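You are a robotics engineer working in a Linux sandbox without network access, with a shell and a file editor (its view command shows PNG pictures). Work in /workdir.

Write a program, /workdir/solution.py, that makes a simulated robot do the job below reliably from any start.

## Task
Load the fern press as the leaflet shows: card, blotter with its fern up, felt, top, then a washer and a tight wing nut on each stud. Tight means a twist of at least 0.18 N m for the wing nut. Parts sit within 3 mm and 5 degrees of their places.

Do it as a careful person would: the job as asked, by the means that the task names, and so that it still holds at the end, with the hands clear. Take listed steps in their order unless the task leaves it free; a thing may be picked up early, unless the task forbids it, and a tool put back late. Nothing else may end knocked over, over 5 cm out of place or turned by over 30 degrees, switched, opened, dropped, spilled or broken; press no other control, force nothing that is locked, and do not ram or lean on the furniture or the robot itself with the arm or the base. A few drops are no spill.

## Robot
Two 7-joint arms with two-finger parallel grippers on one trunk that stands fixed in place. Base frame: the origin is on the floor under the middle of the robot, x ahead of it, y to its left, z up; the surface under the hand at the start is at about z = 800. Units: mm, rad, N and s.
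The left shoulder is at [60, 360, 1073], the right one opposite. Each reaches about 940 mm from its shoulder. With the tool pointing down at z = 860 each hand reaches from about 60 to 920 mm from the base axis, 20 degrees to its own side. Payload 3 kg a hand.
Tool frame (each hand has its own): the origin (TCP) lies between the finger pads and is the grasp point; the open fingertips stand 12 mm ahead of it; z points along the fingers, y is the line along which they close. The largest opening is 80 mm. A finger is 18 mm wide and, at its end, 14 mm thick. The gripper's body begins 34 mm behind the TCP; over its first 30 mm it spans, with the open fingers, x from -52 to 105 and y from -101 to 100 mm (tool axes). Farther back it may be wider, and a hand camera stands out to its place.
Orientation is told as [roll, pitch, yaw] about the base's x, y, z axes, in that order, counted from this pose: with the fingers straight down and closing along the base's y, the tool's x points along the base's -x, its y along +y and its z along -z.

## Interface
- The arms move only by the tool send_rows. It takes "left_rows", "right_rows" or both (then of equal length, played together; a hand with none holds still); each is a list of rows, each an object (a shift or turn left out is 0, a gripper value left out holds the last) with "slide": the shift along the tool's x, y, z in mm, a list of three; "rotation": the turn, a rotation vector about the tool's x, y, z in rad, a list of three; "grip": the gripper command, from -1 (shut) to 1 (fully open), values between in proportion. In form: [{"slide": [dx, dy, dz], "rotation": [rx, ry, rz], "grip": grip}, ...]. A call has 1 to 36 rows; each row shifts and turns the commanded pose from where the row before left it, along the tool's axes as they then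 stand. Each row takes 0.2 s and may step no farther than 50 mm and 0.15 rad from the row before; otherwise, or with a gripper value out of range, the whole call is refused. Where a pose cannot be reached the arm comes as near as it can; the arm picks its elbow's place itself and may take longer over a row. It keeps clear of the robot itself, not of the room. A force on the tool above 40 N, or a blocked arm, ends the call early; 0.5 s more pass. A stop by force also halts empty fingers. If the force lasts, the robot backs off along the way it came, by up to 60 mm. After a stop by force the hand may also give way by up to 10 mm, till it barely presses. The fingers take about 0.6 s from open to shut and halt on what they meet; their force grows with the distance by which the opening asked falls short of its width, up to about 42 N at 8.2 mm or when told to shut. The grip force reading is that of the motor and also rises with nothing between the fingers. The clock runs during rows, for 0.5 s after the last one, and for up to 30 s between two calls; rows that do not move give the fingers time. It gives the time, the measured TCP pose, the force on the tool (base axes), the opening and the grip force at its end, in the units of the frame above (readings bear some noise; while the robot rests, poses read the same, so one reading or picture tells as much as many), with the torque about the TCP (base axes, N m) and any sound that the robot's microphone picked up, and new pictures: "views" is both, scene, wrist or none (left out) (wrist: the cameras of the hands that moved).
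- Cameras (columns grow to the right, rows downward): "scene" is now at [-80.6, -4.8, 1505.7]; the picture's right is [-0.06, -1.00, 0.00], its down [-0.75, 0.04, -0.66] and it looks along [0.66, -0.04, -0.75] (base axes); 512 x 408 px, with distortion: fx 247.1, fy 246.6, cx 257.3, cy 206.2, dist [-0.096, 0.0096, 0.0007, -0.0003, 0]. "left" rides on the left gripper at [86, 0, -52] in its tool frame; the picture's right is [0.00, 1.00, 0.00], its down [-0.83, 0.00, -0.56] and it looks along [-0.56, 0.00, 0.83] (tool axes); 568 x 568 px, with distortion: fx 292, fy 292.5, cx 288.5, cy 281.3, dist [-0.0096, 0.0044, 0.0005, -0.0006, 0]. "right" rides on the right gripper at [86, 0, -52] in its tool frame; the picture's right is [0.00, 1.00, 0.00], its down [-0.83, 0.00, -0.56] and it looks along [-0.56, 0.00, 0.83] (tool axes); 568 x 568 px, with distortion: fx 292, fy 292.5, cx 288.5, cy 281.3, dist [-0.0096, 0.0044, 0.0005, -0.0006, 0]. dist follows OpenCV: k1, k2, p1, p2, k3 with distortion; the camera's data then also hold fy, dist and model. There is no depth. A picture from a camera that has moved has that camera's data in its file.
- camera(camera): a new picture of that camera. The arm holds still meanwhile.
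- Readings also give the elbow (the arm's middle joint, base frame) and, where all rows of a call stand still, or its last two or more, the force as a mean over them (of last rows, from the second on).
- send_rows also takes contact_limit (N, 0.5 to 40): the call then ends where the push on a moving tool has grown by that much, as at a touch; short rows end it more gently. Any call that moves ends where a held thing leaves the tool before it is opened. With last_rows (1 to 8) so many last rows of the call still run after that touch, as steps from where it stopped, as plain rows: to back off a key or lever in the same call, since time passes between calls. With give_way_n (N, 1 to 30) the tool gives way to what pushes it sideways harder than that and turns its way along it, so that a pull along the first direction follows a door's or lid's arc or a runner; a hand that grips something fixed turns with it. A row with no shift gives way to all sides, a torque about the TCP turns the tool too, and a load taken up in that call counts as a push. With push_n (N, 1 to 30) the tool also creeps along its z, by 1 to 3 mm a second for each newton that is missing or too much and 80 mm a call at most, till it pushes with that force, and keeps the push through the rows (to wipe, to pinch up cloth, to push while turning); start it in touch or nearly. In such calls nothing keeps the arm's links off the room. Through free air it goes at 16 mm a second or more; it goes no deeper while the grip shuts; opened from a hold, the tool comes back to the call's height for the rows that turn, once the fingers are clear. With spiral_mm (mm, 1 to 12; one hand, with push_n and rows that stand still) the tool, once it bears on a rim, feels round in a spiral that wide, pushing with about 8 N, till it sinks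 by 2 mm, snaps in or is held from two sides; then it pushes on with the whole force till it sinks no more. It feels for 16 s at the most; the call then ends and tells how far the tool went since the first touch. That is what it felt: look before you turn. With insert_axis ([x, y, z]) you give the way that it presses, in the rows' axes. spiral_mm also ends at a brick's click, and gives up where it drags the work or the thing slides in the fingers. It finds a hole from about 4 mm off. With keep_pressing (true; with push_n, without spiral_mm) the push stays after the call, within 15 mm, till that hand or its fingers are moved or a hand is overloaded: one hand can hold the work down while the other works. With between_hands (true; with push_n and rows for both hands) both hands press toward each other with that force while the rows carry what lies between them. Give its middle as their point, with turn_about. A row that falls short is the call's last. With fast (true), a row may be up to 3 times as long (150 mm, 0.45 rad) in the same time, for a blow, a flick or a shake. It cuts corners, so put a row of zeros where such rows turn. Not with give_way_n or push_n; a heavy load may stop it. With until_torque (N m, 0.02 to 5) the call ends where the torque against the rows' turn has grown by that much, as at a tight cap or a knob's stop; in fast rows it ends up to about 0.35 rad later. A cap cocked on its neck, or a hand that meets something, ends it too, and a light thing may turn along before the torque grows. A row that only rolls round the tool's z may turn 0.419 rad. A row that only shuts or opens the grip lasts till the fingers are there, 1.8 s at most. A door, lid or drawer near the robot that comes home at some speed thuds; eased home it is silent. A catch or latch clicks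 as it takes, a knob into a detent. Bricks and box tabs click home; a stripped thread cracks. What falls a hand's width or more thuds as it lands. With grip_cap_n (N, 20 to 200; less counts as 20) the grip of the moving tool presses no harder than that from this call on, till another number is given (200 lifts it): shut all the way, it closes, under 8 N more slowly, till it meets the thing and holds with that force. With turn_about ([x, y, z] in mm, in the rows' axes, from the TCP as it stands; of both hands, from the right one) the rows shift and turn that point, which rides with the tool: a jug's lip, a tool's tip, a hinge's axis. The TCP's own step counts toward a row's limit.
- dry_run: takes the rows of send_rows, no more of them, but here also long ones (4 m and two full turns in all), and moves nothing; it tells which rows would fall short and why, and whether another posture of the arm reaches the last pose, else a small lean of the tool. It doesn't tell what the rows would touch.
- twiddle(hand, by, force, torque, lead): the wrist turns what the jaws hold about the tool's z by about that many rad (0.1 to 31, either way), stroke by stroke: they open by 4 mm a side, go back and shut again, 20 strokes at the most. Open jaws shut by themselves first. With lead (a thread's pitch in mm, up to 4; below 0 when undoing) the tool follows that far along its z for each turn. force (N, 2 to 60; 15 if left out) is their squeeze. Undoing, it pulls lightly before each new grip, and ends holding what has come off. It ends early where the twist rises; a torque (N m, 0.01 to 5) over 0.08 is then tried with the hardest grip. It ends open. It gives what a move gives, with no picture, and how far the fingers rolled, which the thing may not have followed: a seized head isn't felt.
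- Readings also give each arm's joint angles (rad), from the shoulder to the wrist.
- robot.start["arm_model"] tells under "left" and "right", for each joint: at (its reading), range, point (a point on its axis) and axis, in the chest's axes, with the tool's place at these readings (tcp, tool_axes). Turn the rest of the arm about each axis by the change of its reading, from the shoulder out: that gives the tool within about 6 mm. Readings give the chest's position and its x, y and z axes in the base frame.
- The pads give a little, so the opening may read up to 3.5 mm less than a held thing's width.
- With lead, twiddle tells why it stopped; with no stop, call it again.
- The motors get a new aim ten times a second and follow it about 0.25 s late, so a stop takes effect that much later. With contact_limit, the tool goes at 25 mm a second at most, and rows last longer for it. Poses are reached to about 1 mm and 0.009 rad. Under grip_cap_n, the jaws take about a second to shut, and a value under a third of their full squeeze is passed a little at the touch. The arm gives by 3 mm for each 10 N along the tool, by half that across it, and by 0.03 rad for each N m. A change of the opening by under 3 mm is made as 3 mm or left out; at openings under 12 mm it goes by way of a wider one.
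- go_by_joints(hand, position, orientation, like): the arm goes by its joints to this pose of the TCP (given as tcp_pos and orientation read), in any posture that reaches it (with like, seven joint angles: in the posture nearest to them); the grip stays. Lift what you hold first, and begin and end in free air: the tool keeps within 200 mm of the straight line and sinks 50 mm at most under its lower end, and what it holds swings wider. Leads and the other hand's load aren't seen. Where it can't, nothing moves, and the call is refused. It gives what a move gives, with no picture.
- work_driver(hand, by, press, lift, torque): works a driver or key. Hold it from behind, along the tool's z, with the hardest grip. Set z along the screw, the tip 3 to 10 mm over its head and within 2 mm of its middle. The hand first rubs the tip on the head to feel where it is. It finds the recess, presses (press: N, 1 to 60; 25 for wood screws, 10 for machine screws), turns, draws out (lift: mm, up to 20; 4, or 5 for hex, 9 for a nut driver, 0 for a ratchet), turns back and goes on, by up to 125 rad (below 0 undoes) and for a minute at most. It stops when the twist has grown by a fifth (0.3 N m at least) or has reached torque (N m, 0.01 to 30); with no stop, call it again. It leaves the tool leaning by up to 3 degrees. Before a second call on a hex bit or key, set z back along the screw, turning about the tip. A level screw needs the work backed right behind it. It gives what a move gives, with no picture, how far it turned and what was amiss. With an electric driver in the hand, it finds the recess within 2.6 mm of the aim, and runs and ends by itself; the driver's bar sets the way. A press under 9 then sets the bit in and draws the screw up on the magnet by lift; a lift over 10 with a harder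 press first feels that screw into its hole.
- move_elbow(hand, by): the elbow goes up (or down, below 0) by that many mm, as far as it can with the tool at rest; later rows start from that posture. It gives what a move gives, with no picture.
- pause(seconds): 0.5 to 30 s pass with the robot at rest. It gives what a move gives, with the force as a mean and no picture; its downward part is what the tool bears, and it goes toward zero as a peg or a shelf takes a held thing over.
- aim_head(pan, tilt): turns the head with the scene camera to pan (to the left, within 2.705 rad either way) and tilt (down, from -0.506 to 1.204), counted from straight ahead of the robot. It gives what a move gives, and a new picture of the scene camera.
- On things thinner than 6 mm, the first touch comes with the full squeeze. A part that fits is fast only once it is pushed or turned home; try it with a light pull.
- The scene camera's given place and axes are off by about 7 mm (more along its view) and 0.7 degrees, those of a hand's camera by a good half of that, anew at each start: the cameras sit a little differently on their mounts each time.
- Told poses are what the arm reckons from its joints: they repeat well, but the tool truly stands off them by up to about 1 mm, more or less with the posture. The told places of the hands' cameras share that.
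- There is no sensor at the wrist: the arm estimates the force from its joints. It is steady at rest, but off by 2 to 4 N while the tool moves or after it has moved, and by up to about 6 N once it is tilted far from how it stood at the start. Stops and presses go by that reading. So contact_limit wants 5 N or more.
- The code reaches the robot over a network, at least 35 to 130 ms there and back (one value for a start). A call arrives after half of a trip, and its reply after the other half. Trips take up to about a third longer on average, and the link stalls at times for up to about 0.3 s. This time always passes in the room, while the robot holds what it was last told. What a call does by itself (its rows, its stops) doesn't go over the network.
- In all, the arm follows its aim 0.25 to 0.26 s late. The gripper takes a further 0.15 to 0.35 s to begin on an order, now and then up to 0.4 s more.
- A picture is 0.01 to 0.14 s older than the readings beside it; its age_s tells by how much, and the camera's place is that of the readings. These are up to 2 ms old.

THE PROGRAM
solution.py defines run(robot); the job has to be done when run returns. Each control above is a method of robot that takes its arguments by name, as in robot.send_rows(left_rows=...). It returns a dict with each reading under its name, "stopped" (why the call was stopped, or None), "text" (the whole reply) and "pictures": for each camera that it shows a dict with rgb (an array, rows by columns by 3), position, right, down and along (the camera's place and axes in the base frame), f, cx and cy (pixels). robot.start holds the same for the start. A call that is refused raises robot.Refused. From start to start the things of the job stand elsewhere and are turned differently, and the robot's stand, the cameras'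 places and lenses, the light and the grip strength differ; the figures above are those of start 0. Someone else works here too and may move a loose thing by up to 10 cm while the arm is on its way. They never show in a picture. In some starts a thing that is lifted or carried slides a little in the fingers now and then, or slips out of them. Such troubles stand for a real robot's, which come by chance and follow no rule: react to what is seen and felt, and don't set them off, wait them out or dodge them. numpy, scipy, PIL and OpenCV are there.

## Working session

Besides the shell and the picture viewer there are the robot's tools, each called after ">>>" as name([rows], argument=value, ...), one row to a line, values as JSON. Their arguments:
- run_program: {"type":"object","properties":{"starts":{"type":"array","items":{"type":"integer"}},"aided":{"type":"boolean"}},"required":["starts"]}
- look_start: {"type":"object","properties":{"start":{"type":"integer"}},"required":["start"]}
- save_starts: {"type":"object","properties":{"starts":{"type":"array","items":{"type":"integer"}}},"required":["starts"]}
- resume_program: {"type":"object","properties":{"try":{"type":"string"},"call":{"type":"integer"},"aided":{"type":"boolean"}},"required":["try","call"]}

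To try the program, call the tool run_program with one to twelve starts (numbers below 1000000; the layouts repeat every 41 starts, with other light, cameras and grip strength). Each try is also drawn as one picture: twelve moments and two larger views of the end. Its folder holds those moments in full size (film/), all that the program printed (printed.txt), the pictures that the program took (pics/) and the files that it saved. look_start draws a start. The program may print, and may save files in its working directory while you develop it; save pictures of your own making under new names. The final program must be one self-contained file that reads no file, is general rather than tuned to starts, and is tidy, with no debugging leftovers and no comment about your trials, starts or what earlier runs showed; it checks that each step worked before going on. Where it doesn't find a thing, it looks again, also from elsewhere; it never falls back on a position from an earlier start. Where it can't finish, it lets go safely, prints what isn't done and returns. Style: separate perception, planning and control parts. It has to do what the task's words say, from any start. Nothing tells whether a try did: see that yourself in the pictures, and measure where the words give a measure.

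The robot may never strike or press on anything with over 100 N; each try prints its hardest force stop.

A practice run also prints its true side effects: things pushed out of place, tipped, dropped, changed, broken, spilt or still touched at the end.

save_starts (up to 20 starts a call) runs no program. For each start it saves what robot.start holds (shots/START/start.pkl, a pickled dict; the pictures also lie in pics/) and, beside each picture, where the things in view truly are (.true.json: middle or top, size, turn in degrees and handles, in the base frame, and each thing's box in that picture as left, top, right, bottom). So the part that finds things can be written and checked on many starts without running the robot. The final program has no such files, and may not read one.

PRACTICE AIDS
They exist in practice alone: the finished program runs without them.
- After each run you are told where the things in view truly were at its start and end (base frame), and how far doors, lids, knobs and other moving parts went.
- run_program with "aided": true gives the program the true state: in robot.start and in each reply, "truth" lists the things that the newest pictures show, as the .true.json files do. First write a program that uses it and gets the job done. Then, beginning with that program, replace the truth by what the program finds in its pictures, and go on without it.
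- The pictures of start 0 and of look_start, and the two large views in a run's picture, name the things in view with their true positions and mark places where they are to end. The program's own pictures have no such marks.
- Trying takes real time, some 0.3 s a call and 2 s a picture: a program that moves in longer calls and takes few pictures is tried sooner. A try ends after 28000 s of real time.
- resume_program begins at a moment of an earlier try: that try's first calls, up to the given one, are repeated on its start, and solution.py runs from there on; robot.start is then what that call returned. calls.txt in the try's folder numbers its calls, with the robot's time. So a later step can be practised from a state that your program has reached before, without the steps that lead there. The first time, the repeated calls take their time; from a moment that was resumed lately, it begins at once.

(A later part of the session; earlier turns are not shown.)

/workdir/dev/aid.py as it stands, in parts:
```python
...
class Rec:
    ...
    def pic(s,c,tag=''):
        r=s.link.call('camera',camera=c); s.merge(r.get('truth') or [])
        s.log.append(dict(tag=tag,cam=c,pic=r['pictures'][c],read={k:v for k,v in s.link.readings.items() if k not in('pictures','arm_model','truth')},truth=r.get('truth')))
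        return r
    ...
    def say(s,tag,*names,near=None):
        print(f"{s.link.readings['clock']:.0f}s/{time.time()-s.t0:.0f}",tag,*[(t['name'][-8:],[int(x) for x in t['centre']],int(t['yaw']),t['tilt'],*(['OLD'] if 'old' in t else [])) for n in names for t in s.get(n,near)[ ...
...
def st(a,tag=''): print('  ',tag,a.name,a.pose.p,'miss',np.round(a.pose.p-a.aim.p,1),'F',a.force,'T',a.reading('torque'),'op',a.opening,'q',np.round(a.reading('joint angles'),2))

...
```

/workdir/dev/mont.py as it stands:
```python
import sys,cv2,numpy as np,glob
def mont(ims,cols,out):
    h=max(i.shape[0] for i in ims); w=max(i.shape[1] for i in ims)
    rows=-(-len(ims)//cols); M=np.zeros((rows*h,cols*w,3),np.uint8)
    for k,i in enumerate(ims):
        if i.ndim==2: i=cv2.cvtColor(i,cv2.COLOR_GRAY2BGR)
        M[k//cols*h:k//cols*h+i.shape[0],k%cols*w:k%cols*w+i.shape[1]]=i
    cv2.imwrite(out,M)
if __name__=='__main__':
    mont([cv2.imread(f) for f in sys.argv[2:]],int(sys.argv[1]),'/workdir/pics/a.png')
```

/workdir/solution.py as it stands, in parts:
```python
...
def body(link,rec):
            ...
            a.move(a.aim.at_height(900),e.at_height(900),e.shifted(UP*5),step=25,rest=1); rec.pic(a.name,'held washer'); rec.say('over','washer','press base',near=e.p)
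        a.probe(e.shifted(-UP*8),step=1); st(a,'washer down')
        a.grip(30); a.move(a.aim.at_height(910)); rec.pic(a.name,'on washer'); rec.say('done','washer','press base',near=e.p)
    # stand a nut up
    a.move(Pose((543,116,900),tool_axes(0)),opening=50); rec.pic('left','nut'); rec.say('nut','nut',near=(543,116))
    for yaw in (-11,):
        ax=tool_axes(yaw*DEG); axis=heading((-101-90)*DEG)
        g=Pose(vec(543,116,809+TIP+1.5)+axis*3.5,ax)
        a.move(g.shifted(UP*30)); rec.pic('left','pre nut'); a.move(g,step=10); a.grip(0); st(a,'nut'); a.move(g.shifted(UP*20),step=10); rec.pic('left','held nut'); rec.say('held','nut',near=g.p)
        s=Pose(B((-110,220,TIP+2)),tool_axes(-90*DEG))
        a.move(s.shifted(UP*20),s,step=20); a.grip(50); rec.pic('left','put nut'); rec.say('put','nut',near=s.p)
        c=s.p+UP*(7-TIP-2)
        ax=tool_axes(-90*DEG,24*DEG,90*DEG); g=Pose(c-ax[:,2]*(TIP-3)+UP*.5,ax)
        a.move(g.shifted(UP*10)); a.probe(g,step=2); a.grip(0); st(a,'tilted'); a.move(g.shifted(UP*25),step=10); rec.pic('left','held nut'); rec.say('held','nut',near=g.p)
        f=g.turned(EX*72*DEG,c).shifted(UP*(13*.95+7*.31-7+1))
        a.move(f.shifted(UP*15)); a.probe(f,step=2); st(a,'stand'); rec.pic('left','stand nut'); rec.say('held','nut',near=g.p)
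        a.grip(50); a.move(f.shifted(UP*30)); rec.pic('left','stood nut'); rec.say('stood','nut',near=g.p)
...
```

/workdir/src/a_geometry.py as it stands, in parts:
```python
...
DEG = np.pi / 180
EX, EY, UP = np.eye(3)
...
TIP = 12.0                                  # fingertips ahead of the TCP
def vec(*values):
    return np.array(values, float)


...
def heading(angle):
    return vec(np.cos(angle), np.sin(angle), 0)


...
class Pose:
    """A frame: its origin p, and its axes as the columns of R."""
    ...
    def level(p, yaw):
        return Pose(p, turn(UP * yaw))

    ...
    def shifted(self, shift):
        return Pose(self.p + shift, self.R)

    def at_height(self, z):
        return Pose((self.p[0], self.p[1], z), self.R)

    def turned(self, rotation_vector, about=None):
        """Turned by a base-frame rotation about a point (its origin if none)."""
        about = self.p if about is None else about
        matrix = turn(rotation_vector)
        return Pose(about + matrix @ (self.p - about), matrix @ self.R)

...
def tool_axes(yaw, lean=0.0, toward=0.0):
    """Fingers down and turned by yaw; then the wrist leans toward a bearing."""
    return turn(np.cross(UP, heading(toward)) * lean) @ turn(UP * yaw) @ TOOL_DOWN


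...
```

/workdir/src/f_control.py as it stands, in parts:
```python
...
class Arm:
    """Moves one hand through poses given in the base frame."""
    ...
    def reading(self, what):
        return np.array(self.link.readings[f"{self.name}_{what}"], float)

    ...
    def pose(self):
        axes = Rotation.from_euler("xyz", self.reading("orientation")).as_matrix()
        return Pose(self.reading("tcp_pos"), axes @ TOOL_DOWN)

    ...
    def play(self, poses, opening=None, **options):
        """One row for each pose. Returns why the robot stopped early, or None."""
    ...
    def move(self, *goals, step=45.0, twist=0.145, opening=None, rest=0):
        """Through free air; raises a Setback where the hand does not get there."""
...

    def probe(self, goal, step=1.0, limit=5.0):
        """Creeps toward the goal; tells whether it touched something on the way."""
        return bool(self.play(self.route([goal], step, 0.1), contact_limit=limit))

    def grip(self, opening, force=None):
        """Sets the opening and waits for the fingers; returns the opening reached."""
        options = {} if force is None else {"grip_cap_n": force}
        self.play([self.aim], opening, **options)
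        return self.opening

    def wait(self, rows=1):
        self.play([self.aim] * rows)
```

```bash
cd /workdir && cat dev/show.py dev/cam.py dev/m2.py dev/e3.py tab.py; ls runs/010_start4 runs/010_start4/film; python dev/show.py 010_start4 4 0.7 "pre washer" "held washer" "on washer"
```

```text
import sys,pickle,cv2; sys.path.insert(0,'/workdir/dev')
from mont import mont
# show.py run cols scale tag...
L=pickle.load(open(f'/workdir/runs/{sys.argv[1]}/log.pkl','rb')); f=float(sys.argv[3]); ims=[]
for i,e in enumerate(L):
    if any(t==str(i) or (not t.isdigit() and e['tag'].startswith(t)) for t in sys.argv[4:]):
        im=cv2.resize(e['pic']['rgb'][...,::-1],None,fx=f,fy=f,interpolation=cv2.INTER_AREA).copy()
        cv2.putText(im,f"{i} {e['tag']}",(3,14),0,.5,(0,0,255),1); ims.append(im)
mont(ims,int(sys.argv[2]),'/workdir/pics/a.png')
import numpy as np, cv2, pickle
from scipy.spatial.transform import Rotation as Rot
from scipy.optimize import least_squares
R0=np.diag([-1.,1,-1])
def rv(v): return Rot.from_rotvec(np.asarray(v,float)).as_matrix()
class V:
    def __init__(s,e,cal=np.zeros(6)):
        p=e['pic']; s.e=e; s.rgb=p['rgb']; s.K=np.array([[p['f'],0,p['cx']],[0,p['fy'],p['cy']],[0,0,1]]); s.d=np.array(p['dist'])
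        R=np.c_[p['right'],p['down'],p['along']]; u,_,v=np.linalg.svd(R); s.R_=u@v; s.p_=np.array(p['position']); s.set(cal)
        h=e['cam']
        if h!='scene':
            s.tp=np.array(e['read'][h+'_tcp_pos']); s.tR=Rot.from_euler('xyz',e['read'][h+'_orientation']).as_matrix()@R0
    def set(s,c): s.p=s.p_+s.R_@c[:3]; s.R=s.R_@rv(c[3:6]); return s
    def proj(s,X):
        Y=(np.asarray(X,float).reshape(-1,3)-s.p)@s.R
        return cv2.projectPoints(Y,np.zeros(3),np.zeros(3),s.K,s.d)[0].reshape(-1,2)
    def ray(s,uv):
        n=cv2.undistortPoints(np.asarray(uv,float).reshape(-1,1,2),s.K,s.d).reshape(-1,2)
        return np.c_[n,np.ones(len(n))]@s.R.T
    def plane(s,uv,z):
        r=s.ray(uv); return s.p+r*((z-s.p[2])/r[:,2])[:,None]
    def ortho(s,o,ex,ey,n,m):
        i,j=np.meshgrid(np.arange(n)-n//2,np.arange(m)-m//2)
        X=np.asarray(o)+i[...,None]*np.asarray(ex)+j[...,None]*np.asarray(ey)
        uv=s.proj(X).reshape(m,n,2).astype(np.float32)
        return cv2.remap(s.rgb[...,::-1].copy(),uv[...,0],uv[...,1],cv2.INTER_CUBIC)
def grid(im,pp,step):
    im=im.copy(); m,n=im.shape[:2]; o=im.copy()
    for k in range(-40,41):
        c=(0,0,255) if k==0 else (255,255,255)
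        cv2.line(o,(int(n//2+k*step*pp),0),(int(n//2+k*step*pp),m),c,1); cv2.line(o,(0,int(m//2+k*step*pp)),(n,int(m//2+k*step*pp)),c,1)
    return cv2.addWeighted(im,.65,o,.35,0)
import sys; sys.path.insert(0,'dev')
from cam import *; from mont import mont
L=pickle.load(open('runs/005_start0/log.pkl','rb')); L2=pickle.load(open('runs/006_start0/log.pkl','rb'))
def poly(P,n=14):
    P=np.array(P,float); Q=np.roll(P,-1,0); t=np.linspace(.1,.9,n)[None,:,None]
    X=(P[:,None]+(Q-P)[:,None]*t).reshape(-1,3); T=np.repeat(Q-P,n,0); return X,T/np.linalg.norm(T,axis=1)[:,None]
def circ(c,r,n=16):
    a=np.arange(n)*2*np.pi/n; return np.c_[c[0]+r*np.cos(a),c[1]+r*np.sin(a),np.full(n,c[2])],np.c_[-np.sin(a),np.cos(a),0*a]
def rect(x,y,z,a,b): return poly([[x-a,y-b,z],[x+a,y-b,z],[x+a,y+b,z],[x-a,y+b,z]])
def model(g):
    zt,zb,rh,sp,c,rw,zw=g
    M=[rect(580,215,zt,75,75),rect(575,0,zb,75,75),rect(530,0,809,150,310)]
    M+=[circ([580+sp*i,215+sp*j,zt],rh) for i in(-1,1) for j in(-1,1)]
    M+=[circ([430,y,zw],r) for y in(-75,-25,25,75) for r in (10,rw)]
    for x in (533,587,643): M.append(poly([[x,-215+a,879+b] for a,b in[(70,70-c),(70-c,70),(c-70,70),(-70,70-c),(-70,c-70),(c-70,-70),(70-c,-70),(70,c-70)]],8))
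    return np.vstack([m[0] for m in M]),np.vstack([m[1] for m in M])
def search(v,X,T,rng):
    u=v.proj(X); t=v.proj(X+T*.1)-u; t/=np.linalg.norm(t,axis=1)[:,None]; n=np.c_[-t[:,1],t[:,0]]
    s=np.arange(-rng,rng+.01,.25); P=(u[:,None]+n[:,None]*s[None,:,None]).astype(np.float32)
    I=cv2.remap(cv2.GaussianBlur(v.rgb.astype(np.float32),(0,0),.7),P[...,0],P[...,1],cv2.INTER_CUBIC)
    g=np.linalg.norm(I[:,4:]-I[:,:-4],axis=2); k=g.argmax(1)
    ok=(g.max(1)>12)&(k>0)&(k<g.shape[1]-1)&(u>5).all(1)&(u[:,0]<563)&(u[:,1]<370)&((X-v.p)@v.R[:,2]>20)
    return ok,u+n*s[k+2][:,None],n
S=pickle.load(open('shots/0/start.pkl','rb'))
for h in('left','right'):
    vs=[V(e) for e in L[:13]+L2[:5]+[dict(cam=h,pic=S['pictures'][h],read=S)] if e['cam']==h]
    x=np.r_[np.zeros(6),835,825,4,60,30,3.5,819]
    if h=='left': x[:6]=np.load('dev/cal0.npy')
    for rng in (12,10,8,6,4,3,3,2,2,2):
        for v in vs: v.set(x)
        O=[search(v,*model(x[6:]),rng) for v in vs]
        def res(y):
            X,_=model(y[6:]); return np.concatenate([((v.set(y).proj(X[ok])-u[ok])*n[ok]).sum(1) for v,(ok,u,n) in zip(vs,O) if ok.any()]+[(y[6:]-x[6:])*(3 if rng>6 else .01)])
        x=least_squares(res,x,loss='cauchy',f_scale=rng/6,x_scale=[1,1,1,.003,.003,.003]+[1]*7).x
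    print(h,np.round(x,4),np.median(abs(res(x))),len(res(x))); np.save(f'dev/cal0{h}.npy',x[:6])
    if h=='left': vl=vs
ims=[grid(vs[-1].ortho([533,-215,879],[0,-1/3.3,0],[0,0,-1/3.3],560,520),3.3,10),
grid(vl[8].ortho([580,215,855],[0,-1/3.3,0],[-1/3.3,0,0],560,520),3.3,10),
grid(vs[1].ortho([590,-215,829],[0,-1/3.3,0],[-1/3.3,0,0],560,520),3.3,10)]
mont(ims,3,'pics/a.png')
def body(link,rec):
    L,R=Arm(link,'left'),Arm(link,'right')
    park={L:Pose((400,470,1130),tool_axes(0)),R:Pose((400,-470,1130),tool_axes(0))}
    for a in(L,R): a.move(a.aim.at_height(max(a.aim.p[2],1130)),park[a])
    rec.pic('scene','scene'); B=rec.pose('press base',809).at(-45,0,0)
    for a,s in((L,1),(R,-1)):
        for tgt,z,yaw in(((20,120*s,0),1080,0),((45,100*s,16),1000,-75*s),((30,20*s,16),990,70*s),((20,0,16),930,0)):
            ax=tool_axes(yaw*DEG); t=B(tgt)
            a.move(look_pose(t,(z+52-t[2])/.828,ax),rest=1); rec.pic(a.name,'cal')
        a.move(a.aim.at_height(1020))
        if a is L: a.move(park[a])
    level=825
    for name,x,th in(('card',115,4),('blotter',5,4),('felt',60,6)):
        rec.pic('scene'); base=rec.pose('press base',level); rec.say('before',name,'press base')
        flip=-1 if name=='blotter' else 1
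        d=15
        g=Pose(B((x,-215,140-d+TIP)),tool_axes(flip*90*DEG))
        R.move(g.at_height(1020),opening=40); R.move(g.at_height(1000),rest=1); rec.pic('right','pre '+name)
        R.move(g,step=15); R.grip(0); st(R,'gripped')
        R.move(g.shifted(UP*30),step=10); rec.pic('right','held '+name); rec.say('lifted',name)
        def lay(theta,phi,w,dd,piv):
            ax=base.R@turn(-EY*(90*DEG-theta))@tool_axes(90*DEG)
            E=base((piv-140*np.cos(phi),0,140*np.sin(phi)))
            return Pose(E-ax[:,1]*w/2+ax[:,2]*(dd-TIP),ax)
        piv=66 if th==4 else 65
        p0=lay(33*DEG,33*DEG,th,d,piv)
        up=g.shifted(UP*155)
        R.move(up,Pose(base((-20,0,0)),tool_axes(90*DEG)).at_height(up.p[2]),p0.shifted(UP*60),step=35); st(R,'above'); print(np.round(R.model.solve(R.aim)[0],2))
        obs=look_pose(base((0,0,10)),270,tool_axes(-90*DEG,5*DEG,90*DEG))
        L.move(obs,rest=1); rec.pic('left','obs '+name); rec.say('above',name,'press base')
        R.move(p0.shifted(UP*1.0),step=10); st(R,'down'); rec.pic('left','down '+name); rec.say('down',name,'press base')
        R.grip(30); 
        ph=np.arcsin(23/140)
        R.move(*[lay((33+27*s)*DEG,28*DEG+(ph-28*DEG)*s,30,d,piv+(67.5-piv)*s**3) for s in np.linspace(1/8,1,8)]); st(R,'low');rec.pic('left','low '+name); rec.say('low',name,'press base')
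        R.move(R.aim.shifted(-base.R[:,0]*18),step=4)
        L.move(park[L]); R.move(R.aim.shifted(vec(-10,0,40)),look_pose(base((-10,0,0)),190,tool_axes(0)),opening=80,rest=1); rec.pic('right','laid '+name); rec.say('laid',name,'press base')
        R.move(R.aim.at_height(1020))
        level+=th
    R.move(park[R])
    rec.pic('scene'); top=rec.pose('press top',835); base=rec.pose('press base',level)
    g=Pose(top((0,0,TIP+4)),tool_axes(top.yaw))
    L.move(g.at_height(950),rest=1); rec.pic('left','pre top'); rec.say('pre','press top')
    L.move(g,step=20,opening=45); L.grip(0); st(L,'top')
    L.move(g.shifted(UP*65),step=15)
    e=Pose(base((0,0,12+TIP+4)),tool_axes(base.yaw))
    L.move(e.shifted(UP*49),e.shifted(UP*36),step=25,rest=1); rec.pic('left','held top'); rec.say('over','press top','press base')
    R.move(look_pose(base((0,0,10)),240,tool_axes(70*DEG,15*DEG,-110*DEG)),rest=1); rec.pic('right','obs top')
    print(L.probe(e.shifted(-UP*3),step=1.5,limit=6)); st(L,'top down'); rec.pic('right','down top'); rec.say('down','press top','press base')
    L.grip(45); L.move(L.aim.shifted(UP*70)); rec.pic('left','on top'); rec.say('top laid','press top','press base')
    for a,s in((L,1),(R,-1)):
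        o=R if a is L else L
        o.move(o.aim.at_height(1000),park[o])
        for wy,sx in((75,60),(25,-60)):
            w=B((-100,wy*s,8)); g=Pose(w+UP*(TIP-2.5),tool_axes(-s*90*DEG))
            a.move(g.at_height(930),g.shifted(UP*35),opening=36,rest=1); rec.pic(a.name,'pre washer'); rec.say('pre','washer',near=w)
            a.move(g,step=10); a.grip(0); st(a,'washer')
            base=rec.pose('press base',867) if rec.get('press base') else base.at_height(867)
            e=Pose(base((sx,60*s,TIP-2.5)),g.R)
            a.move(g.at_height(900),e.at_height(900),e.shifted(UP*6),step=25,rest=1); rec.pic(a.name,'held washer'); rec.say('over','washer','press base',near=e.p)
            print(a.probe(e.shifted(-UP*12),step=1)); st(a,'washer down')
            a.grip(30); a.move(a.aim.at_height(910)); rec.pic(a.name,'on washer'); rec.say('done','washer','press base',near=e.p)
import json,sys,glob
def load(s):
    T={}
    for c in ['scene','left','right']:
        for t in json.load(open(f'shots/{s}/pics/000_{c}.true.json'))['things']:
            T[(t['name'],tuple(t.get('centre',[])))]=t
    return list(T.values())
if __name__=='__main__':
  for s in map(int,sys.argv[1:]):
    T=load(s)
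    b=[t for t in T if t['name']=='fern press board']
    c=[t for t in T if t['name']=='fern blotter']
    o=b[0]['centre'] if b else [c[0]['centre'][0]-5,c[0]['centre'][1]+215,0]
    print('---',s,o,b[0]['yaw'] if b else None,end=' ')
    for t in T:
        if 'size' not in t: print('??',t);continue
        rel=[int(t['centre'][0]-o[0]),int(t['centre'][1]-o[1]),int(t['centre'][2])]
        std={'brown backing card':[115,-215,879],'fern blotter':[5,-215,879],'blue felt pad':[60,-215,879],'press top':[50,215,839],'press base':[45,0,838]}
        if t['name'] in std:
            if rel!=std[t['name']] or t['yaw']!=-90: print('DIFF',t['name'],rel,t['yaw'],t['tilt'],end=' ')
        elif t['name']=='washer':
            if rel[0]!=-100 or abs(rel[1]) not in (25,75): print('DIFFw',rel,end='')
        elif t['name']=='wing nut': print('N',rel,int(t['yaw']),t['tilt'],end='|')
        elif 'leaflet' in t['name']: print('L',rel[:2],int(t['yaw']),end='|')
    print()
runs/010_start4:
calls.txt
film
film.png
log.pkl
out.txt
pics
printed.txt
solution.py

runs/010_start4/film:
00_0s.png
01_19s.png
02_43s.png
03_63s.png
04_87s.png
05_105s.png
06_132s.png
07_150s.png
08_162s.png
09_185s.png
10_214s.png
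11_226s.png
```

View /workdir/pics/a.png

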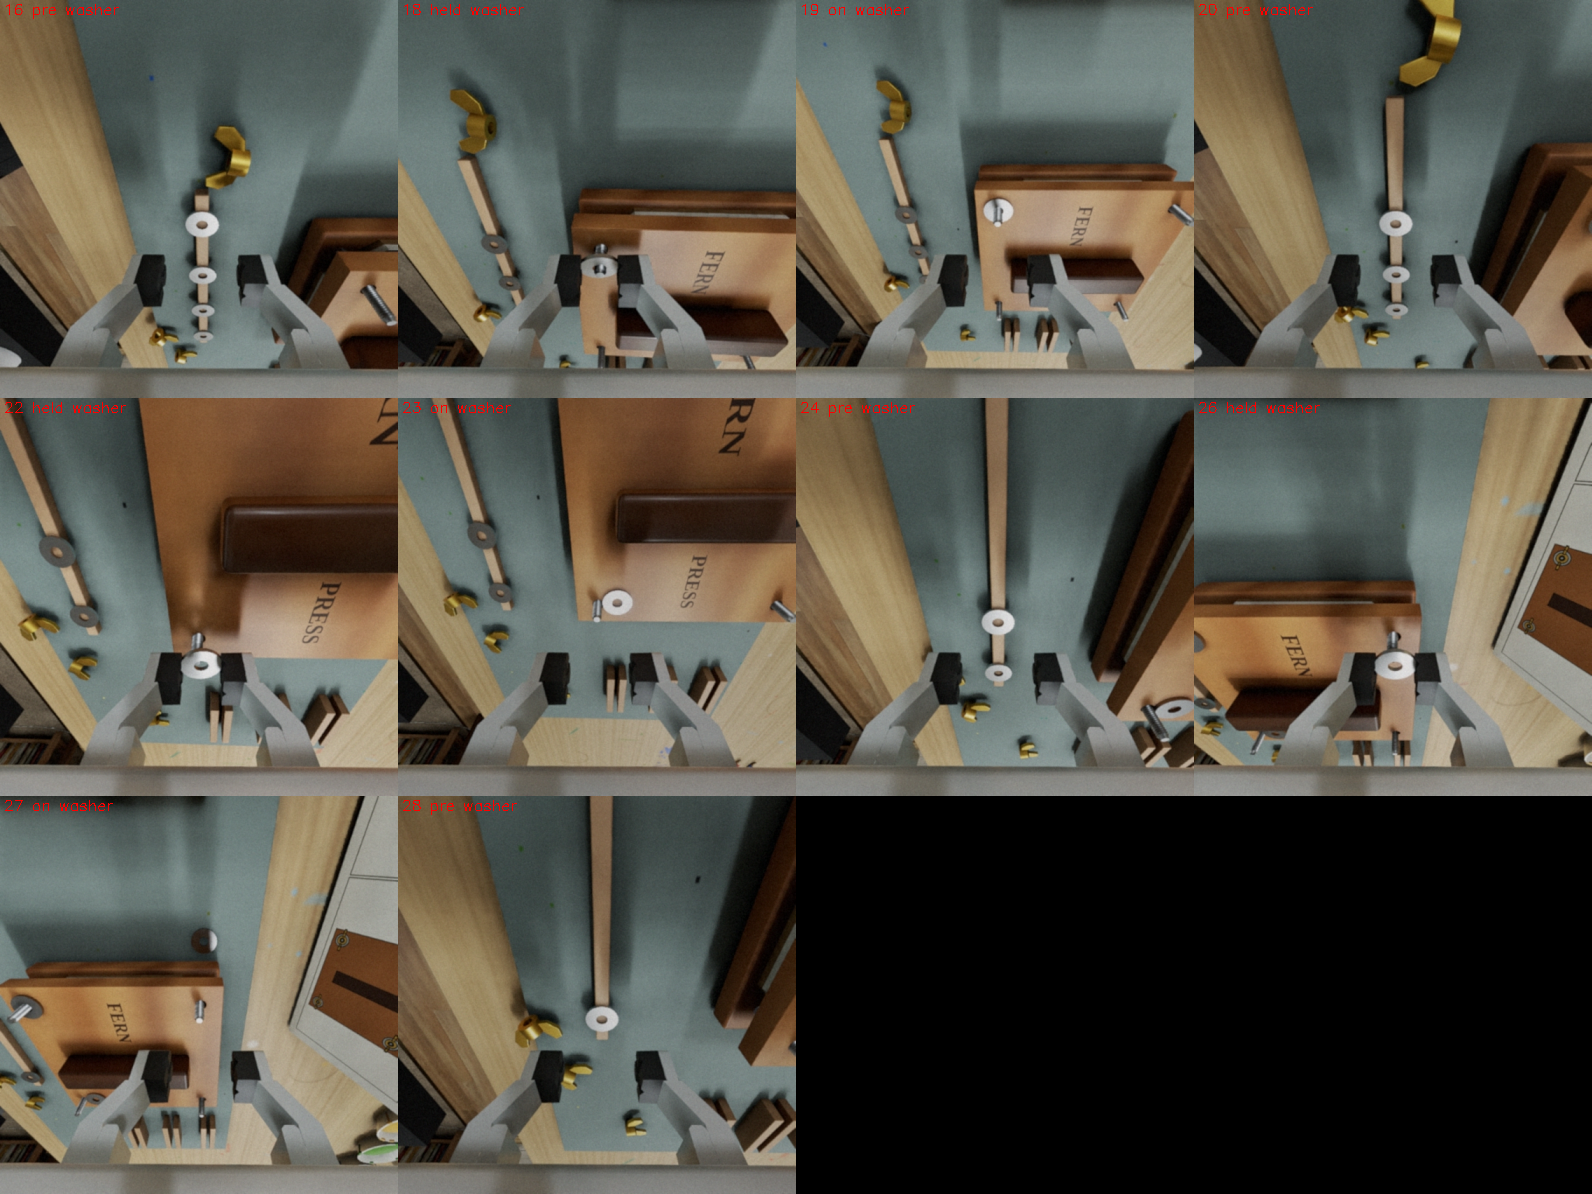

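```bash
cd /workdir && tail -n 14 runs/010_start4/calls.txt; cat > dev/e5.py <<'EOF'
def body(link,rec):
    L=Arm(link,'left'); a=L
    B=Pose.level((630,0,809),0)
    def basepose(z): rec.pic('scene'); return rec.pose('press base',z)
    a.move(a.aim.at_height(920))
    # pinch the washer that lies on the top
    for w,z,yaw,sx,sy in(((738,90),809.3,-90,60,60),):
        a.move(Pose((*w,920),tool_axes(yaw*DEG)),opening=30); rec.pic(a.name,'flat washer')
    # rail washer with lean
    w=B((-100,-75,9)); ax=tool_axes(-90*DEG,8*DEG,np.pi); g=Pose(w-ax[:,2]*(TIP-4),ax)
    a.move(g.at_height(930),g.shifted(UP*35),opening=36,rest=1); rec.pic(a.name,'pre washer')
    a.probe(g,step=5); a.grip(0); st(a,'washer'); a.move(g.at_height(880)); rec.pic(a.name,'held washer'); rec.say('held','washer',near=w)
    s=Pose(B((-100,250,TIP+3)),tool_axes(-90*DEG)); a.move(s.at_height(880),s,step=25); rec.pic(a.name,'held washer');rec.say('held','washer',near=s.p); a.grip(34); a.move(s.shifted(UP*30)); rec.pic(a.name,'dropped washer'); rec.say('dropped','washer',near=s.p)
    w=rec.pose('washer',809,s.p).p
    a.move(Pose(w+UP*16,s.R)); a.probe(Pose(w+UP*8,s.R)); st(a,'touch'); a.move(Pose(w+UP*12.6,s.R)); st(a); a.grip(0); st(a,'flat washer')
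    a.move(a.aim.at_height(900)); rec.pic(a.name,'held washer'); rec.say('held','washer',near=s.p)
    a.move(s,step=25); a.grip(40); a.move(a.aim.at_height(900))
    # stand a nut up
    a.move(Pose((543,116,900),tool_axes(0)),opening=50); rec.pic('left','nut'); rec.say('nut','nut',near=(543,116))
    for yaw in (-11,):
        ax=tool_axes(yaw*DEG); axis=heading((-101-90)*DEG)
        g=Pose(vec(543,116,809+TIP+1.5)+axis*3.5,ax)
        a.move(g.shifted(UP*30)); rec.pic('left','pre nut'); a.probe(g,step=5); a.grip(0); st(a,'nut'); a.move(g.shifted(UP*20),step=10); rec.pic('left','held nut'); rec.say('held','nut',near=g.p)
        s=Pose(B((-110,190,TIP+2)),tool_axes(-90*DEG))
        a.move(g.at_height(880),s.at_height(880),s,step=20); a.grip(50); rec.pic('left','put nut'); rec.say('put','nut',near=s.p)
        c=s.p+UP*(7-TIP-2)
        ax=tool_axes(-90*DEG,24*DEG,90*DEG); g=Pose(c-ax[:,2]*(TIP-3)+UP*.5,ax)
        a.move(g.shifted(UP*10)); a.probe(g,step=2); a.grip(0); st(a,'tilted'); a.move(g.shifted(UP*25),step=10); rec.pic('left','held nut'); rec.say('held','nut',near=g.p)
        f=g.turned(EX*72*DEG,c).shifted(UP*(13*.95+7*.31-7+1))
        a.move(f.shifted(UP*15)); a.probe(f,step=2); st(a,'stand'); rec.pic('left','stand nut'); rec.say('held','nut',near=g.p)
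        a.grip(50); a.move(f.shifted(UP*30)); rec.pic('left','stood nut'); rec.say('stood','nut',near=g.p)
        n=rec.pose('nut',809,g.p)
        g=Pose(n.p+UP*(TIP+1.5),tool_axes(0)); a.move(g.shifted(UP*40),opening=30); rec.pic('left','pre up nut'); a.move(g,step=10); a.grip(0); st(a,'boss')
        base=basepose(867); e=Pose(base((-60,60,TIP+1.5)),tool_axes(45*DEG))
        a.move(g.at_height(900),e.at_height(900),e.shifted(UP*5),step=25,rest=1); rec.pic(a.name,'held up nut'); rec.say('over','nut','press base',near=e.p)
        a.probe(e.shifted(-UP*12),step=1); st(a,'nut down')
        for k in range(17):
            p=a.aim.p.copy()
            r=a.play([Pose(p-UP*.5*i/8,tool_axes(45*DEG-np.pi*i/8)) for i in range(1,9)],until_torque=.25); st(a,f'stroke {k} {a.pose.yaw/DEG:.0f}')
            if k%4==0 or r: rec.pic('scene'); rec.pic('left','screw'); rec.say('screw','nut','press base','press top',near=e.p)
            if r: return
            a.grip(46); a.play([Pose(p-UP*.5,tool_axes(45*DEG-np.pi*i/8)) for i in range(7,-1,-1)]); a.grip(0)
EOF
diff <(cat src/a_geometry.py src/d_kin.py src/f_control.py dev/aid.py dev/e4.py) solution.py; cat src/a_geometry.py src/d_kin.py src/f_control.py dev/aid.py dev/e5.py > solution.py
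```

```text
148 211.1 s send_rows
149 211.2 s camera
150 212.6 s send_rows
151 213.8 s send_rows
152 213.9 s camera
153 217.5 s send_rows
154 217.6 s camera
155 219.6 s send_rows
156 220.6 s send_rows
157 221.4 s send_rows
158 221.4 s camera
159 223.9 s send_rows
160 223.9 s camera
161 225.5 s send_rows
373c373
<             p=a.aim.p.copy()
---
>             p=a.aim.p.copy(); a.move(Pose(p,tool_axes(45*DEG))) if k==0 else 0; a.aim=Pose(p,tool_axes(45*DEG))
```

>>> resume_program(try="010_start4", call=160, aided=true)

```text
start 4: the program ran to its end; ended at 247 s after 19 calls; force stops 0; side effects: none; picture: runs/011_start4/film.png
truly, at the start (base frame, mm): brown backing card middle [745.0, -215.0, 879.0], turned -90.0 degrees; fern blotter middle [635.0, -215.0, 879.0], turned -90.0 degrees; blue felt pad middle [690.0, -215.0, 879.0], turned -90.0 degrees; press top middle [680.0, 215.0, 839.0], turned -90.0 degrees; washer middle [530.0, 75.0, 818.0], turned -90.0 degrees; washer middle [530.0, 25.0, 818.0], turned -90.0 degrees; washer middle [530.0, -25.0, 818.0], turned -90.0 degrees; washer middle [530.0, -75.0, 818.0], turned -90.0 degrees; wing nut middle [543.0, 116.0, 816.0], turned -101.0 degrees; wing nut middle [486.0, -89.0, 816.0], turned 22.0 degrees; wing nut middle [507.0, -137.0, 816.0], turned 57.0 degrees; wing nut middle [564.0, -224.0, 816.0], turned 106.0 degrees; fern press board middle [630.0, 0.0, 814.0], turned -90.0 degrees; press base middle [675.0, 0.0, 838.0], turned -90.0 degrees; fern press leaflet middle [925.0, 201.0, 933.0], turned -90.0 degrees
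truly, at the end (base frame, mm): brown backing card middle [678.0, -1.0, 828.0], turned -90.0 degrees; fern blotter middle [678.0, -1.0, 832.0], turned 90.0 degrees; blue felt pad middle [677.0, -1.0, 837.0], turned -89.0 degrees; press top middle [676.0, 0.0, 856.0], turned -89.0 degrees; washer middle [630.0, -58.0, 853.0], turned -68.0 degrees; washer middle [737.0, 91.0, 810.0], turned -23.0 degrees; washer middle [546.0, -83.0, 810.0], turned -62.0 degrees; wing nut middle [543.0, 116.0, 816.0], turned -101.0 degrees; wing nut middle [488.0, -88.0, 816.0], turned 22.0 degrees; wing nut middle [507.0, -137.0, 816.0], turned 57.0 degrees; wing nut middle [564.0, -224.0, 816.0], turned 106.0 degrees; press base middle [675.0, -1.0, 838.0], turned -89.0 degrees; fern press board middle [630.0, 0.0, 814.0], turned -90.0 degrees; fern press leaflet middle [925.0, 201.0, 933.0], turned -90.0 degrees; dish of linseed oil middle [1040.0, -80.0, 811.0], turned 90.0 degrees; paint dish middle [1050.0, -200.0, 811.0], turned 90.0 degrees
```

```bash
cd /workdir && tail -n +2 runs/011_start4/out.txt;  python dev/show.py 011_start4 3 0.9 "pre washer" "held washer" "dropped" flat
```

```text
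   !! send_rows ["stopped in row 8 (left hand): the force on the tool changed by as much as was asked; the commanded pose now lies on the row's line, as far along as the tool got"]
   washer left [529.2 -75.3 830. ] miss [-0.1  0.2 -0.1] F [ 0.1 -2.7  1.6] T [ 0.23 -0.14  0.01] op 0.0 q [ 0.54  0.6   0.22  1.93 -0.41  0.56 -0.51]
234s/11 held ('washer', [546, -83, 810], -62, 0)
238s/14 held ('washer', [546, -83, 810], -62, 0)
240s/16 dropped ('washer', [738, 90, 810], -43, 0)
   !! send_rows ["stopped in row 6 (left hand): the force on the tool changed by as much as was asked; the commanded pose now lies on the row's line, as far along as the tool got"]
   touch left [738.4  90.4 822.3] miss [0. 0. 0.] F [ 1.2 -3.   3.1] T [0.2  0.18 0.03] op 34.0 q [ 0.23  0.88  0.2   1.4  -0.2   0.88 -1.09]
    left [738.4  90.2 822.3] miss [0.3 0.2 0.6] F [ 1.2 -3.2  4.8] T [0.18 0.21 0.02] op 34.0 q [ 0.23  0.88  0.2   1.4  -0.2   0.88 -1.09]
   flat washer left [737.9  90.1 821.9] miss [-0.2  0.1  0.2] F [ 1.4 -3.1  5.4] T [0.17 0.28 0.  ] op 17.5 q [ 0.22  0.88  0.2   1.4  -0.2   0.87 -1.09]
   !! send_rows ['stopped in row 2 (left hand): the held thing left the tool; the commanded pose is now the measured one']
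Traceback (most recent call last):
  File "solution.py", line 342, in body
    a.move(a.aim.at_height(900)); rec.pic(a.name,'held washer'); rec.say('held','washer',near=s.p)
    ~~~~~~^^^^^^^^^^^^^^^^^^^^^^
  File "solution.py", line 270, in move
    raise Setback(stopped)
<run_path>.Setback: stopped in row 2 (left hand): the held thing left the tool; the commanded pose is now the measured one
```

View /workdir/pics/a.png

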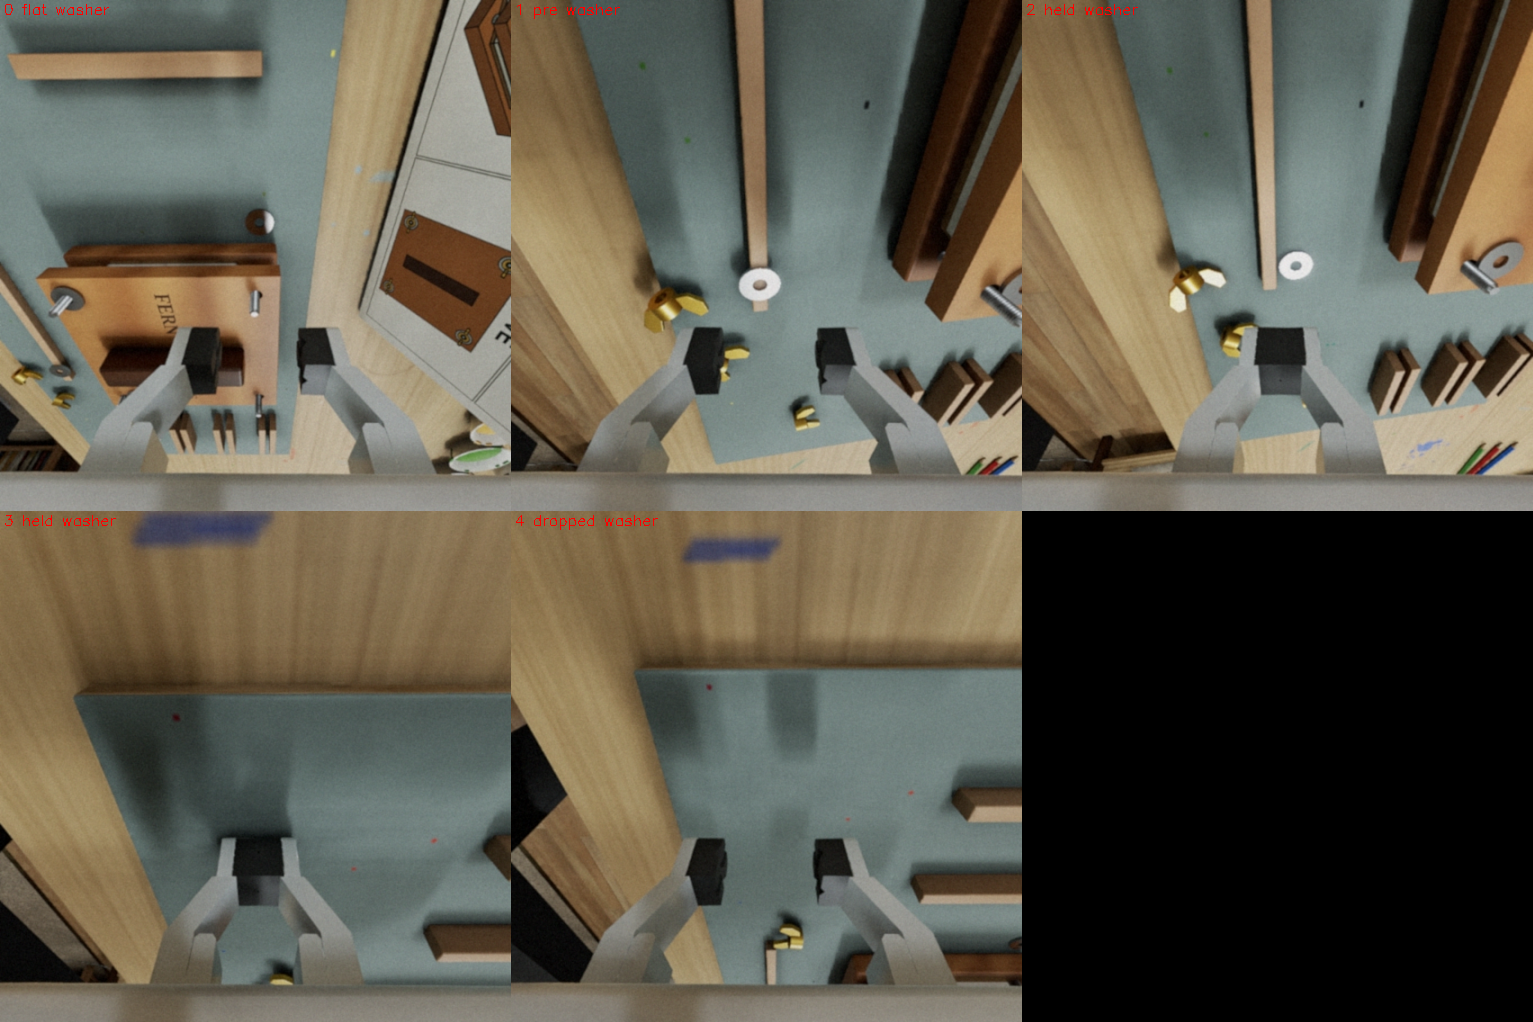

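```bash
cd /workdir && python - <<'EOF'
s=open('dev/e5.py').read()
i=s.index("    # pinch the washer"); j=s.index("    # stand a nut up")
new='''    w=vec(546,-83,809.3); ax=tool_axes(0)
    for dz,op,cap in((0,0,20),(0.7,0,20),(-.6,18,20),(0,0,200)):
        try:
            a.move(Pose(w,ax).at_height(900),Pose(w+UP*30,ax),opening=30); rec.pic(a.name,'flat washer'); w=rec.pose('washer',809.3,w).p
            a.move(Pose(w+UP*(12+dz),ax),step=5); st(a,f'low {dz,op,cap}'); a.grip(op,cap); a.wait(3); st(a,f"flat washer {a.reading('gripper_force')}")
            a.move(a.aim.shifted(UP*40),step=10); rec.pic(a.name,'held washer'); rec.say('held','washer',near=w)
            a.move(Pose(w+UP*14,ax),step=10); a.grip(30)
        except Setback as e: print(e)
    a.grip(30,200); a.move(a.aim.at_height(920))
'''
open('dev/e5.py','w').write(s[:i]+new+s[j:])
EOF
cat src/a_geometry.py src/d_kin.py src/f_control.py dev/aid.py dev/e5.py > solution.py; cat runs/011_start4/calls.txt | tail -20
```

```text
160 223.9 s camera
161 225.0 s send_rows
162 226.9 s send_rows
163 227.0 s camera
164 229.4 s send_rows
165 229.5 s camera
166 231.9 s send_rows
167 233.3 s send_rows
168 234.3 s send_rows
169 234.4 s camera
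170 238.2 s send_rows
171 238.3 s camera
172 239.7 s send_rows
173 240.5 s send_rows
174 240.6 s camera
175 242.4 s send_rows
176 244.2 s send_rows
177 245.0 s send_rows
178 246.2 s send_rows
179 247.2 s send_rows
```

>>> resume_program(try="011_start4", call=168, aided=true)

```text
start 4: the program ran to its end; ended at 308 s after 64 calls; force stops 0; side effects: none; picture: runs/012_start4/film.png
truly, at the start (base frame, mm): brown backing card middle [745.0, -215.0, 879.0], turned -90.0 degrees; fern blotter middle [635.0, -215.0, 879.0], turned -90.0 degrees; blue felt pad middle [690.0, -215.0, 879.0], turned -90.0 degrees; press top middle [680.0, 215.0, 839.0], turned -90.0 degrees; washer middle [530.0, 75.0, 818.0], turned -90.0 degrees; washer middle [530.0, 25.0, 818.0], turned -90.0 degrees; washer middle [530.0, -25.0, 818.0], turned -90.0 degrees; washer middle [530.0, -75.0, 818.0], turned -90.0 degrees; wing nut middle [543.0, 116.0, 816.0], turned -101.0 degrees; wing nut middle [486.0, -89.0, 816.0], turned 22.0 degrees; wing nut middle [507.0, -137.0, 816.0], turned 57.0 degrees; wing nut middle [564.0, -224.0, 816.0], turned 106.0 degrees; fern press board middle [630.0, 0.0, 814.0], turned -90.0 degrees; press base middle [675.0, 0.0, 838.0], turned -90.0 degrees; fern press leaflet middle [925.0, 201.0, 933.0], turned -90.0 degrees
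truly, at the end (base frame, mm): brown backing card middle [678.0, -1.0, 828.0], turned -90.0 degrees; fern blotter middle [678.0, -1.0, 832.0], turned 90.0 degrees; blue felt pad middle [677.0, -1.0, 837.0], turned -89.0 degrees; press top middle [676.0, 0.0, 856.0], turned -89.0 degrees; washer middle [616.0, 59.0, 853.0], turned -113.0 degrees; washer middle [630.0, -58.0, 853.0], turned -68.0 degrees; washer middle [738.0, 90.0, 810.0], turned -43.0 degrees; washer middle [548.0, -83.0, 810.0], turned -68.0 degrees; wing nut middle [544.0, 117.0, 816.0], turned -90.0 degrees; wing nut middle [488.0, -88.0, 816.0], turned 22.0 degrees; wing nut middle [507.0, -137.0, 816.0], turned 57.0 degrees; wing nut middle [564.0, -224.0, 816.0], turned 106.0 degrees; fern press board middle [630.0, 0.0, 814.0], turned -90.0 degrees; press base middle [675.0, -1.0, 838.0], turned -89.0 degrees; fern press leaflet middle [925.0, 201.0, 933.0], turned -90.0 degrees
truly, parts that move: top plan chest drawer slides from 0 (shut) to 613 (open) mm: 0 at the start, 0 to 0 on the way, 0 at the end
```

```bash
cd /workdir && tail -n +2 runs/012_start4/out.txt | cut -c1-170
```

```text
   low (0, 0, 20) left [546.5 -82.9 821.7] miss [0.4 0.1 0.3] F [ 1.  -4.2  2.8] T [ 0.39  0.14 -0.01] op 30.1 q [ 0.68  0.67  0.06  1.78 -0.06  0.7   0.77]
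   flat washer 19.4 left [546.6 -82.9 821.5] miss [0.5 0.1 0.1] F [ 1.2 -4.3  2.8] T [0.39 0.17 0.  ] op 17.8 q [ 0.68  0.67  0.06  1.78 -0.06  0.7   0.77]
244s/11 held ('washer', [548, -83, 850], -70, 0)
   low (0.7, 0, 20) left [548.7 -83.1 822.2] miss [ 0.6 -0.1  0.2] F [ 0.  -1.5  1.6] T [0.09 0.04 0.01] op 29.9 q [ 0.68  0.67  0.06  1.77 -0.06  0.7   0.78]
   flat washer 19.5 left [547.9 -82.7 822.2] miss [-0.2  0.3  0.2] F [ 2.1 -1.9  0.9] T [ 0.2   0.28 -0.02] op 17.8 q [ 0.68  0.67  0.06  1.78 -0.06  0.7   0.78]
   !! send_rows ['stopped in row 2 (left hand): the held thing left the tool; the commanded pose is now the measured one']
stopped in row 2 (left hand): the held thing left the tool; the commanded pose is now the measured one
   low (-0.6, 18, 20) left [547.8 -82.9 821.3] miss [-0.2  0.1  0.5] F [-0.7 -2.8  2.2] T [0.31 0.02 0.08] op 29.9 q [ 0.68  0.67  0.06  1.77 -0.06  0.7   0.77]
   flat washer 0.2 left [547.9 -82.9 821.3] miss [-0.1  0.1  0.5] F [-0.1 -3.   1.1] T [0.32 0.01 0.07] op 18.5 q [ 0.68  0.67  0.06  1.77 -0.06  0.7   0.77]
260s/32 held ('washer', [548, -83, 849], -68, 0)
   low (0, 0, 200) left [548.4 -82.8 821.6] miss [0.3 0.2 0.2] F [ 0.4 -4.3  0.4] T [0.35 0.04 0.08] op 30.4 q [ 0.68  0.67  0.06  1.77 -0.06  0.7   0.78]
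   flat washer 39.6 left [548.4 -82.8 821.5] miss [0.3 0.2 0.1] F [ 0.4 -4.2  0.3] T [0.34 0.04 0.05] op 17.5 q [ 0.68  0.67  0.06  1.77 -0.06  0.7   0.78]
269s/43 held ('washer', [548, -83, 850], -67, 0)
276s/49 nut ('wing nut', [543, 116, 816], -101, 90)
   !! send_rows ["stopped in row 3 (left hand): the force on the tool changed by as much as was asked; the commanded pose now lies on the row's line, as far along as the 
   nut left [539.5 117.1 843.2] miss [0.2 0.  0.2] F [ 0.9 -3.3  1. ] T [ 0.33  0.09 -0.03] op 0.0 q [ 0.42  0.35  0.04  2.27 -0.03  0.52  0.3 ]
280s/54 held ('wing nut', [543, 116, 816], -101, 90)
286s/57 put ('wing nut', [543, 116, 816], -101, 90)
   tilted left [520.5 194.3 825. ] miss [0.5 0.6 0.3] F [-0.5 -3.8  1.4] T [ 0.4  -0.16  0.04] op 0.0 q [-0.39  0.38  0.67  2.46  0.57  0.32 -1.88]
292s/62 held ('wing nut', [543, 116, 816], -101, 90)
   stand left [520.3 183.1 829.9] miss [ 0.3  0.3 -0.8] F [ 3.6 -4.2 -0.8] T [0.31 0.16 0.32] op 0.0 q [ 0.49  0.52  0.1   2.06 -0.76  1.25 -0.46]
297s/66 held ('wing nut', [543, 116, 816], -101, 90)
300s/68 stood ('wing nut', [543, 116, 816], -101, 90)
   boss left [545.4 113.9 830.9] miss [ 1.2 -1.9  1.6] F [-0.6 -3.3 19.3] T [ 0.3   0.01 -0.01] op 9.9 q [ 0.35  0.39  0.11  2.25 -0.09  0.49  0.53]
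   !! send_rows ['stopped in row 2 (left hand): the held thing left the tool; the commanded pose is now the measured one']
Traceback (most recent call last):
  File "solution.py", line 358, in body
    a.move(g.at_height(900),e.at_height(900),e.shifted(UP*5),step=25,rest=1); rec.pic(a.name,'held up nut'); rec.say('over','nut','press base',near=e.p)
    ~~~~~~^^^^^^^^^^^^^^^^^^^^^^^^^^^^^^^^^^^^^^^^^^^^^^^^^^^^^^^^^^^^^^^^^^
  File "solution.py", line 270, in move
    raise Setback(stopped)
<run_path>.Setback: stopped in row 2 (left hand): the held thing left the tool; the commanded pose is now the measured one
```

```bash
cd /workdir && python - <<'EOF'
s=open('dev/e5.py').read()
i=s.index("    w=vec(546"); j=s.index("    # stand a nut up")
s=s[:i]+s[j:]
s=s.replace("a.probe(g,step=5); a.grip(0); st(a,'nut')","a.move(g,step=10); a.grip(0); st(a,'nut')").replace("p=a.aim.p.copy()\n","p=a.aim.p.copy(); a.move(Pose(p,tool_axes(45*DEG))) if k==0 else 0; a.aim=Pose(p,tool_axes(45*DEG))\n")
open('dev/e5.py','w').write(s)
EOF
sed -i 's/step=1.0, limit=5.0/step=1.0, limit=8.0/' src/f_control.py
cat src/a_geometry.py src/d_kin.py src/f_control.py dev/aid.py dev/e5.py > solution.py
```

```text
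(no output)
```

>>> resume_program(try="011_start4", call=168, aided=true)

```text
start 4: the program ran to its end; ended at 247 s after 10 calls; force stops 1, the hardest at 40 N; side effects: fern nut is still touched; picture: runs/013_start4/film.png
truly, at the start (base frame, mm): brown backing card middle [745.0, -215.0, 879.0], turned -90.0 degrees; fern blotter middle [635.0, -215.0, 879.0], turned -90.0 degrees; blue felt pad middle [690.0, -215.0, 879.0], turned -90.0 degrees; press top middle [680.0, 215.0, 839.0], turned -90.0 degrees; washer middle [530.0, 75.0, 818.0], turned -90.0 degrees; washer middle [530.0, 25.0, 818.0], turned -90.0 degrees; washer middle [530.0, -25.0, 818.0], turned -90.0 degrees; washer middle [530.0, -75.0, 818.0], turned -90.0 degrees; wing nut middle [543.0, 116.0, 816.0], turned -101.0 degrees; wing nut middle [486.0, -89.0, 816.0], turned 22.0 degrees; wing nut middle [507.0, -137.0, 816.0], turned 57.0 degrees; wing nut middle [564.0, -224.0, 816.0], turned 106.0 degrees; fern press board middle [630.0, 0.0, 814.0], turned -90.0 degrees; press base middle [675.0, 0.0, 838.0], turned -90.0 degrees; fern press leaflet middle [925.0, 201.0, 933.0], turned -90.0 degrees
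truly, at the end (base frame, mm): brown backing card middle [678.0, -3.0, 828.0], turned -89.0 degrees; fern blotter middle [678.0, -2.0, 832.0], turned 91.0 degrees; blue felt pad middle [677.0, -3.0, 837.0], turned -89.0 degrees; press top middle [676.0, -2.0, 856.0], turned -89.0 degrees; washer middle [630.0, -60.0, 853.0], turned -68.0 degrees; washer middle [737.0, 89.0, 810.0], turned -43.0 degrees; washer middle [547.0, -85.0, 810.0], turned -62.0 degrees; wing nut middle [515.0, 186.0, 816.0], turned -90.0 degrees; wing nut middle [488.0, -89.0, 816.0], turned 21.0 degrees; wing nut middle [506.0, -140.0, 816.0], turned 58.0 degrees; wing nut middle [564.0, -223.0, 816.0], turned 106.0 degrees; fern press board middle [630.0, -1.0, 814.0], turned -90.0 degrees; press base middle [675.0, -2.0, 838.0], turned -89.0 degrees; fern press leaflet middle [925.0, 201.0, 933.0], turned -90.0 degrees
```

```bash
cd /workdir && tail -n +2 runs/013_start4/out.txt | cut -c1-130
```

```text
238s/3 nut ('wing nut', [543, 116, 816], -101, 90)
   nut left [540.5 116.  827.1] miss [ 0.3 -0.1 -1.9] F [ 0.3 -5.3  9.8] T [0.48 0.13 0.01] op 8.6 q [ 0.4   0.39  0.07  2.26 -0.0
243s/13 held ('wing nut', [542, 111, 824], -12, 91)
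   !! send_rows ['stops so far: 1, the hardest at 40 N', 'stopped in row 16 (left hand): the force on the tool passed its limit at
Traceback (most recent call last):
  File "solution.py", line 339, in body
    a.move(g.at_height(880),s.at_height(880),s,step=20); a.grip(50); rec.pic('left','put nut'); rec.say('put','nut',near=s.p)
    ~~~~~~^^^^^^^^^^^^^^^^^^^^^^^^^^^^^^^^^^^^^^^^^^^^^
  File "solution.py", line 270, in move
    raise Setback(stopped)
<run_path>.Setback: stopped in row 16 (left hand): the force on the tool passed its limit at 40 N (the readings are from after the
```

```bash
cd /workdir && python dev/show.py 013_start4 3 0.9 "nut" "pre nut" "held nut"
```

```text
(no output)
```

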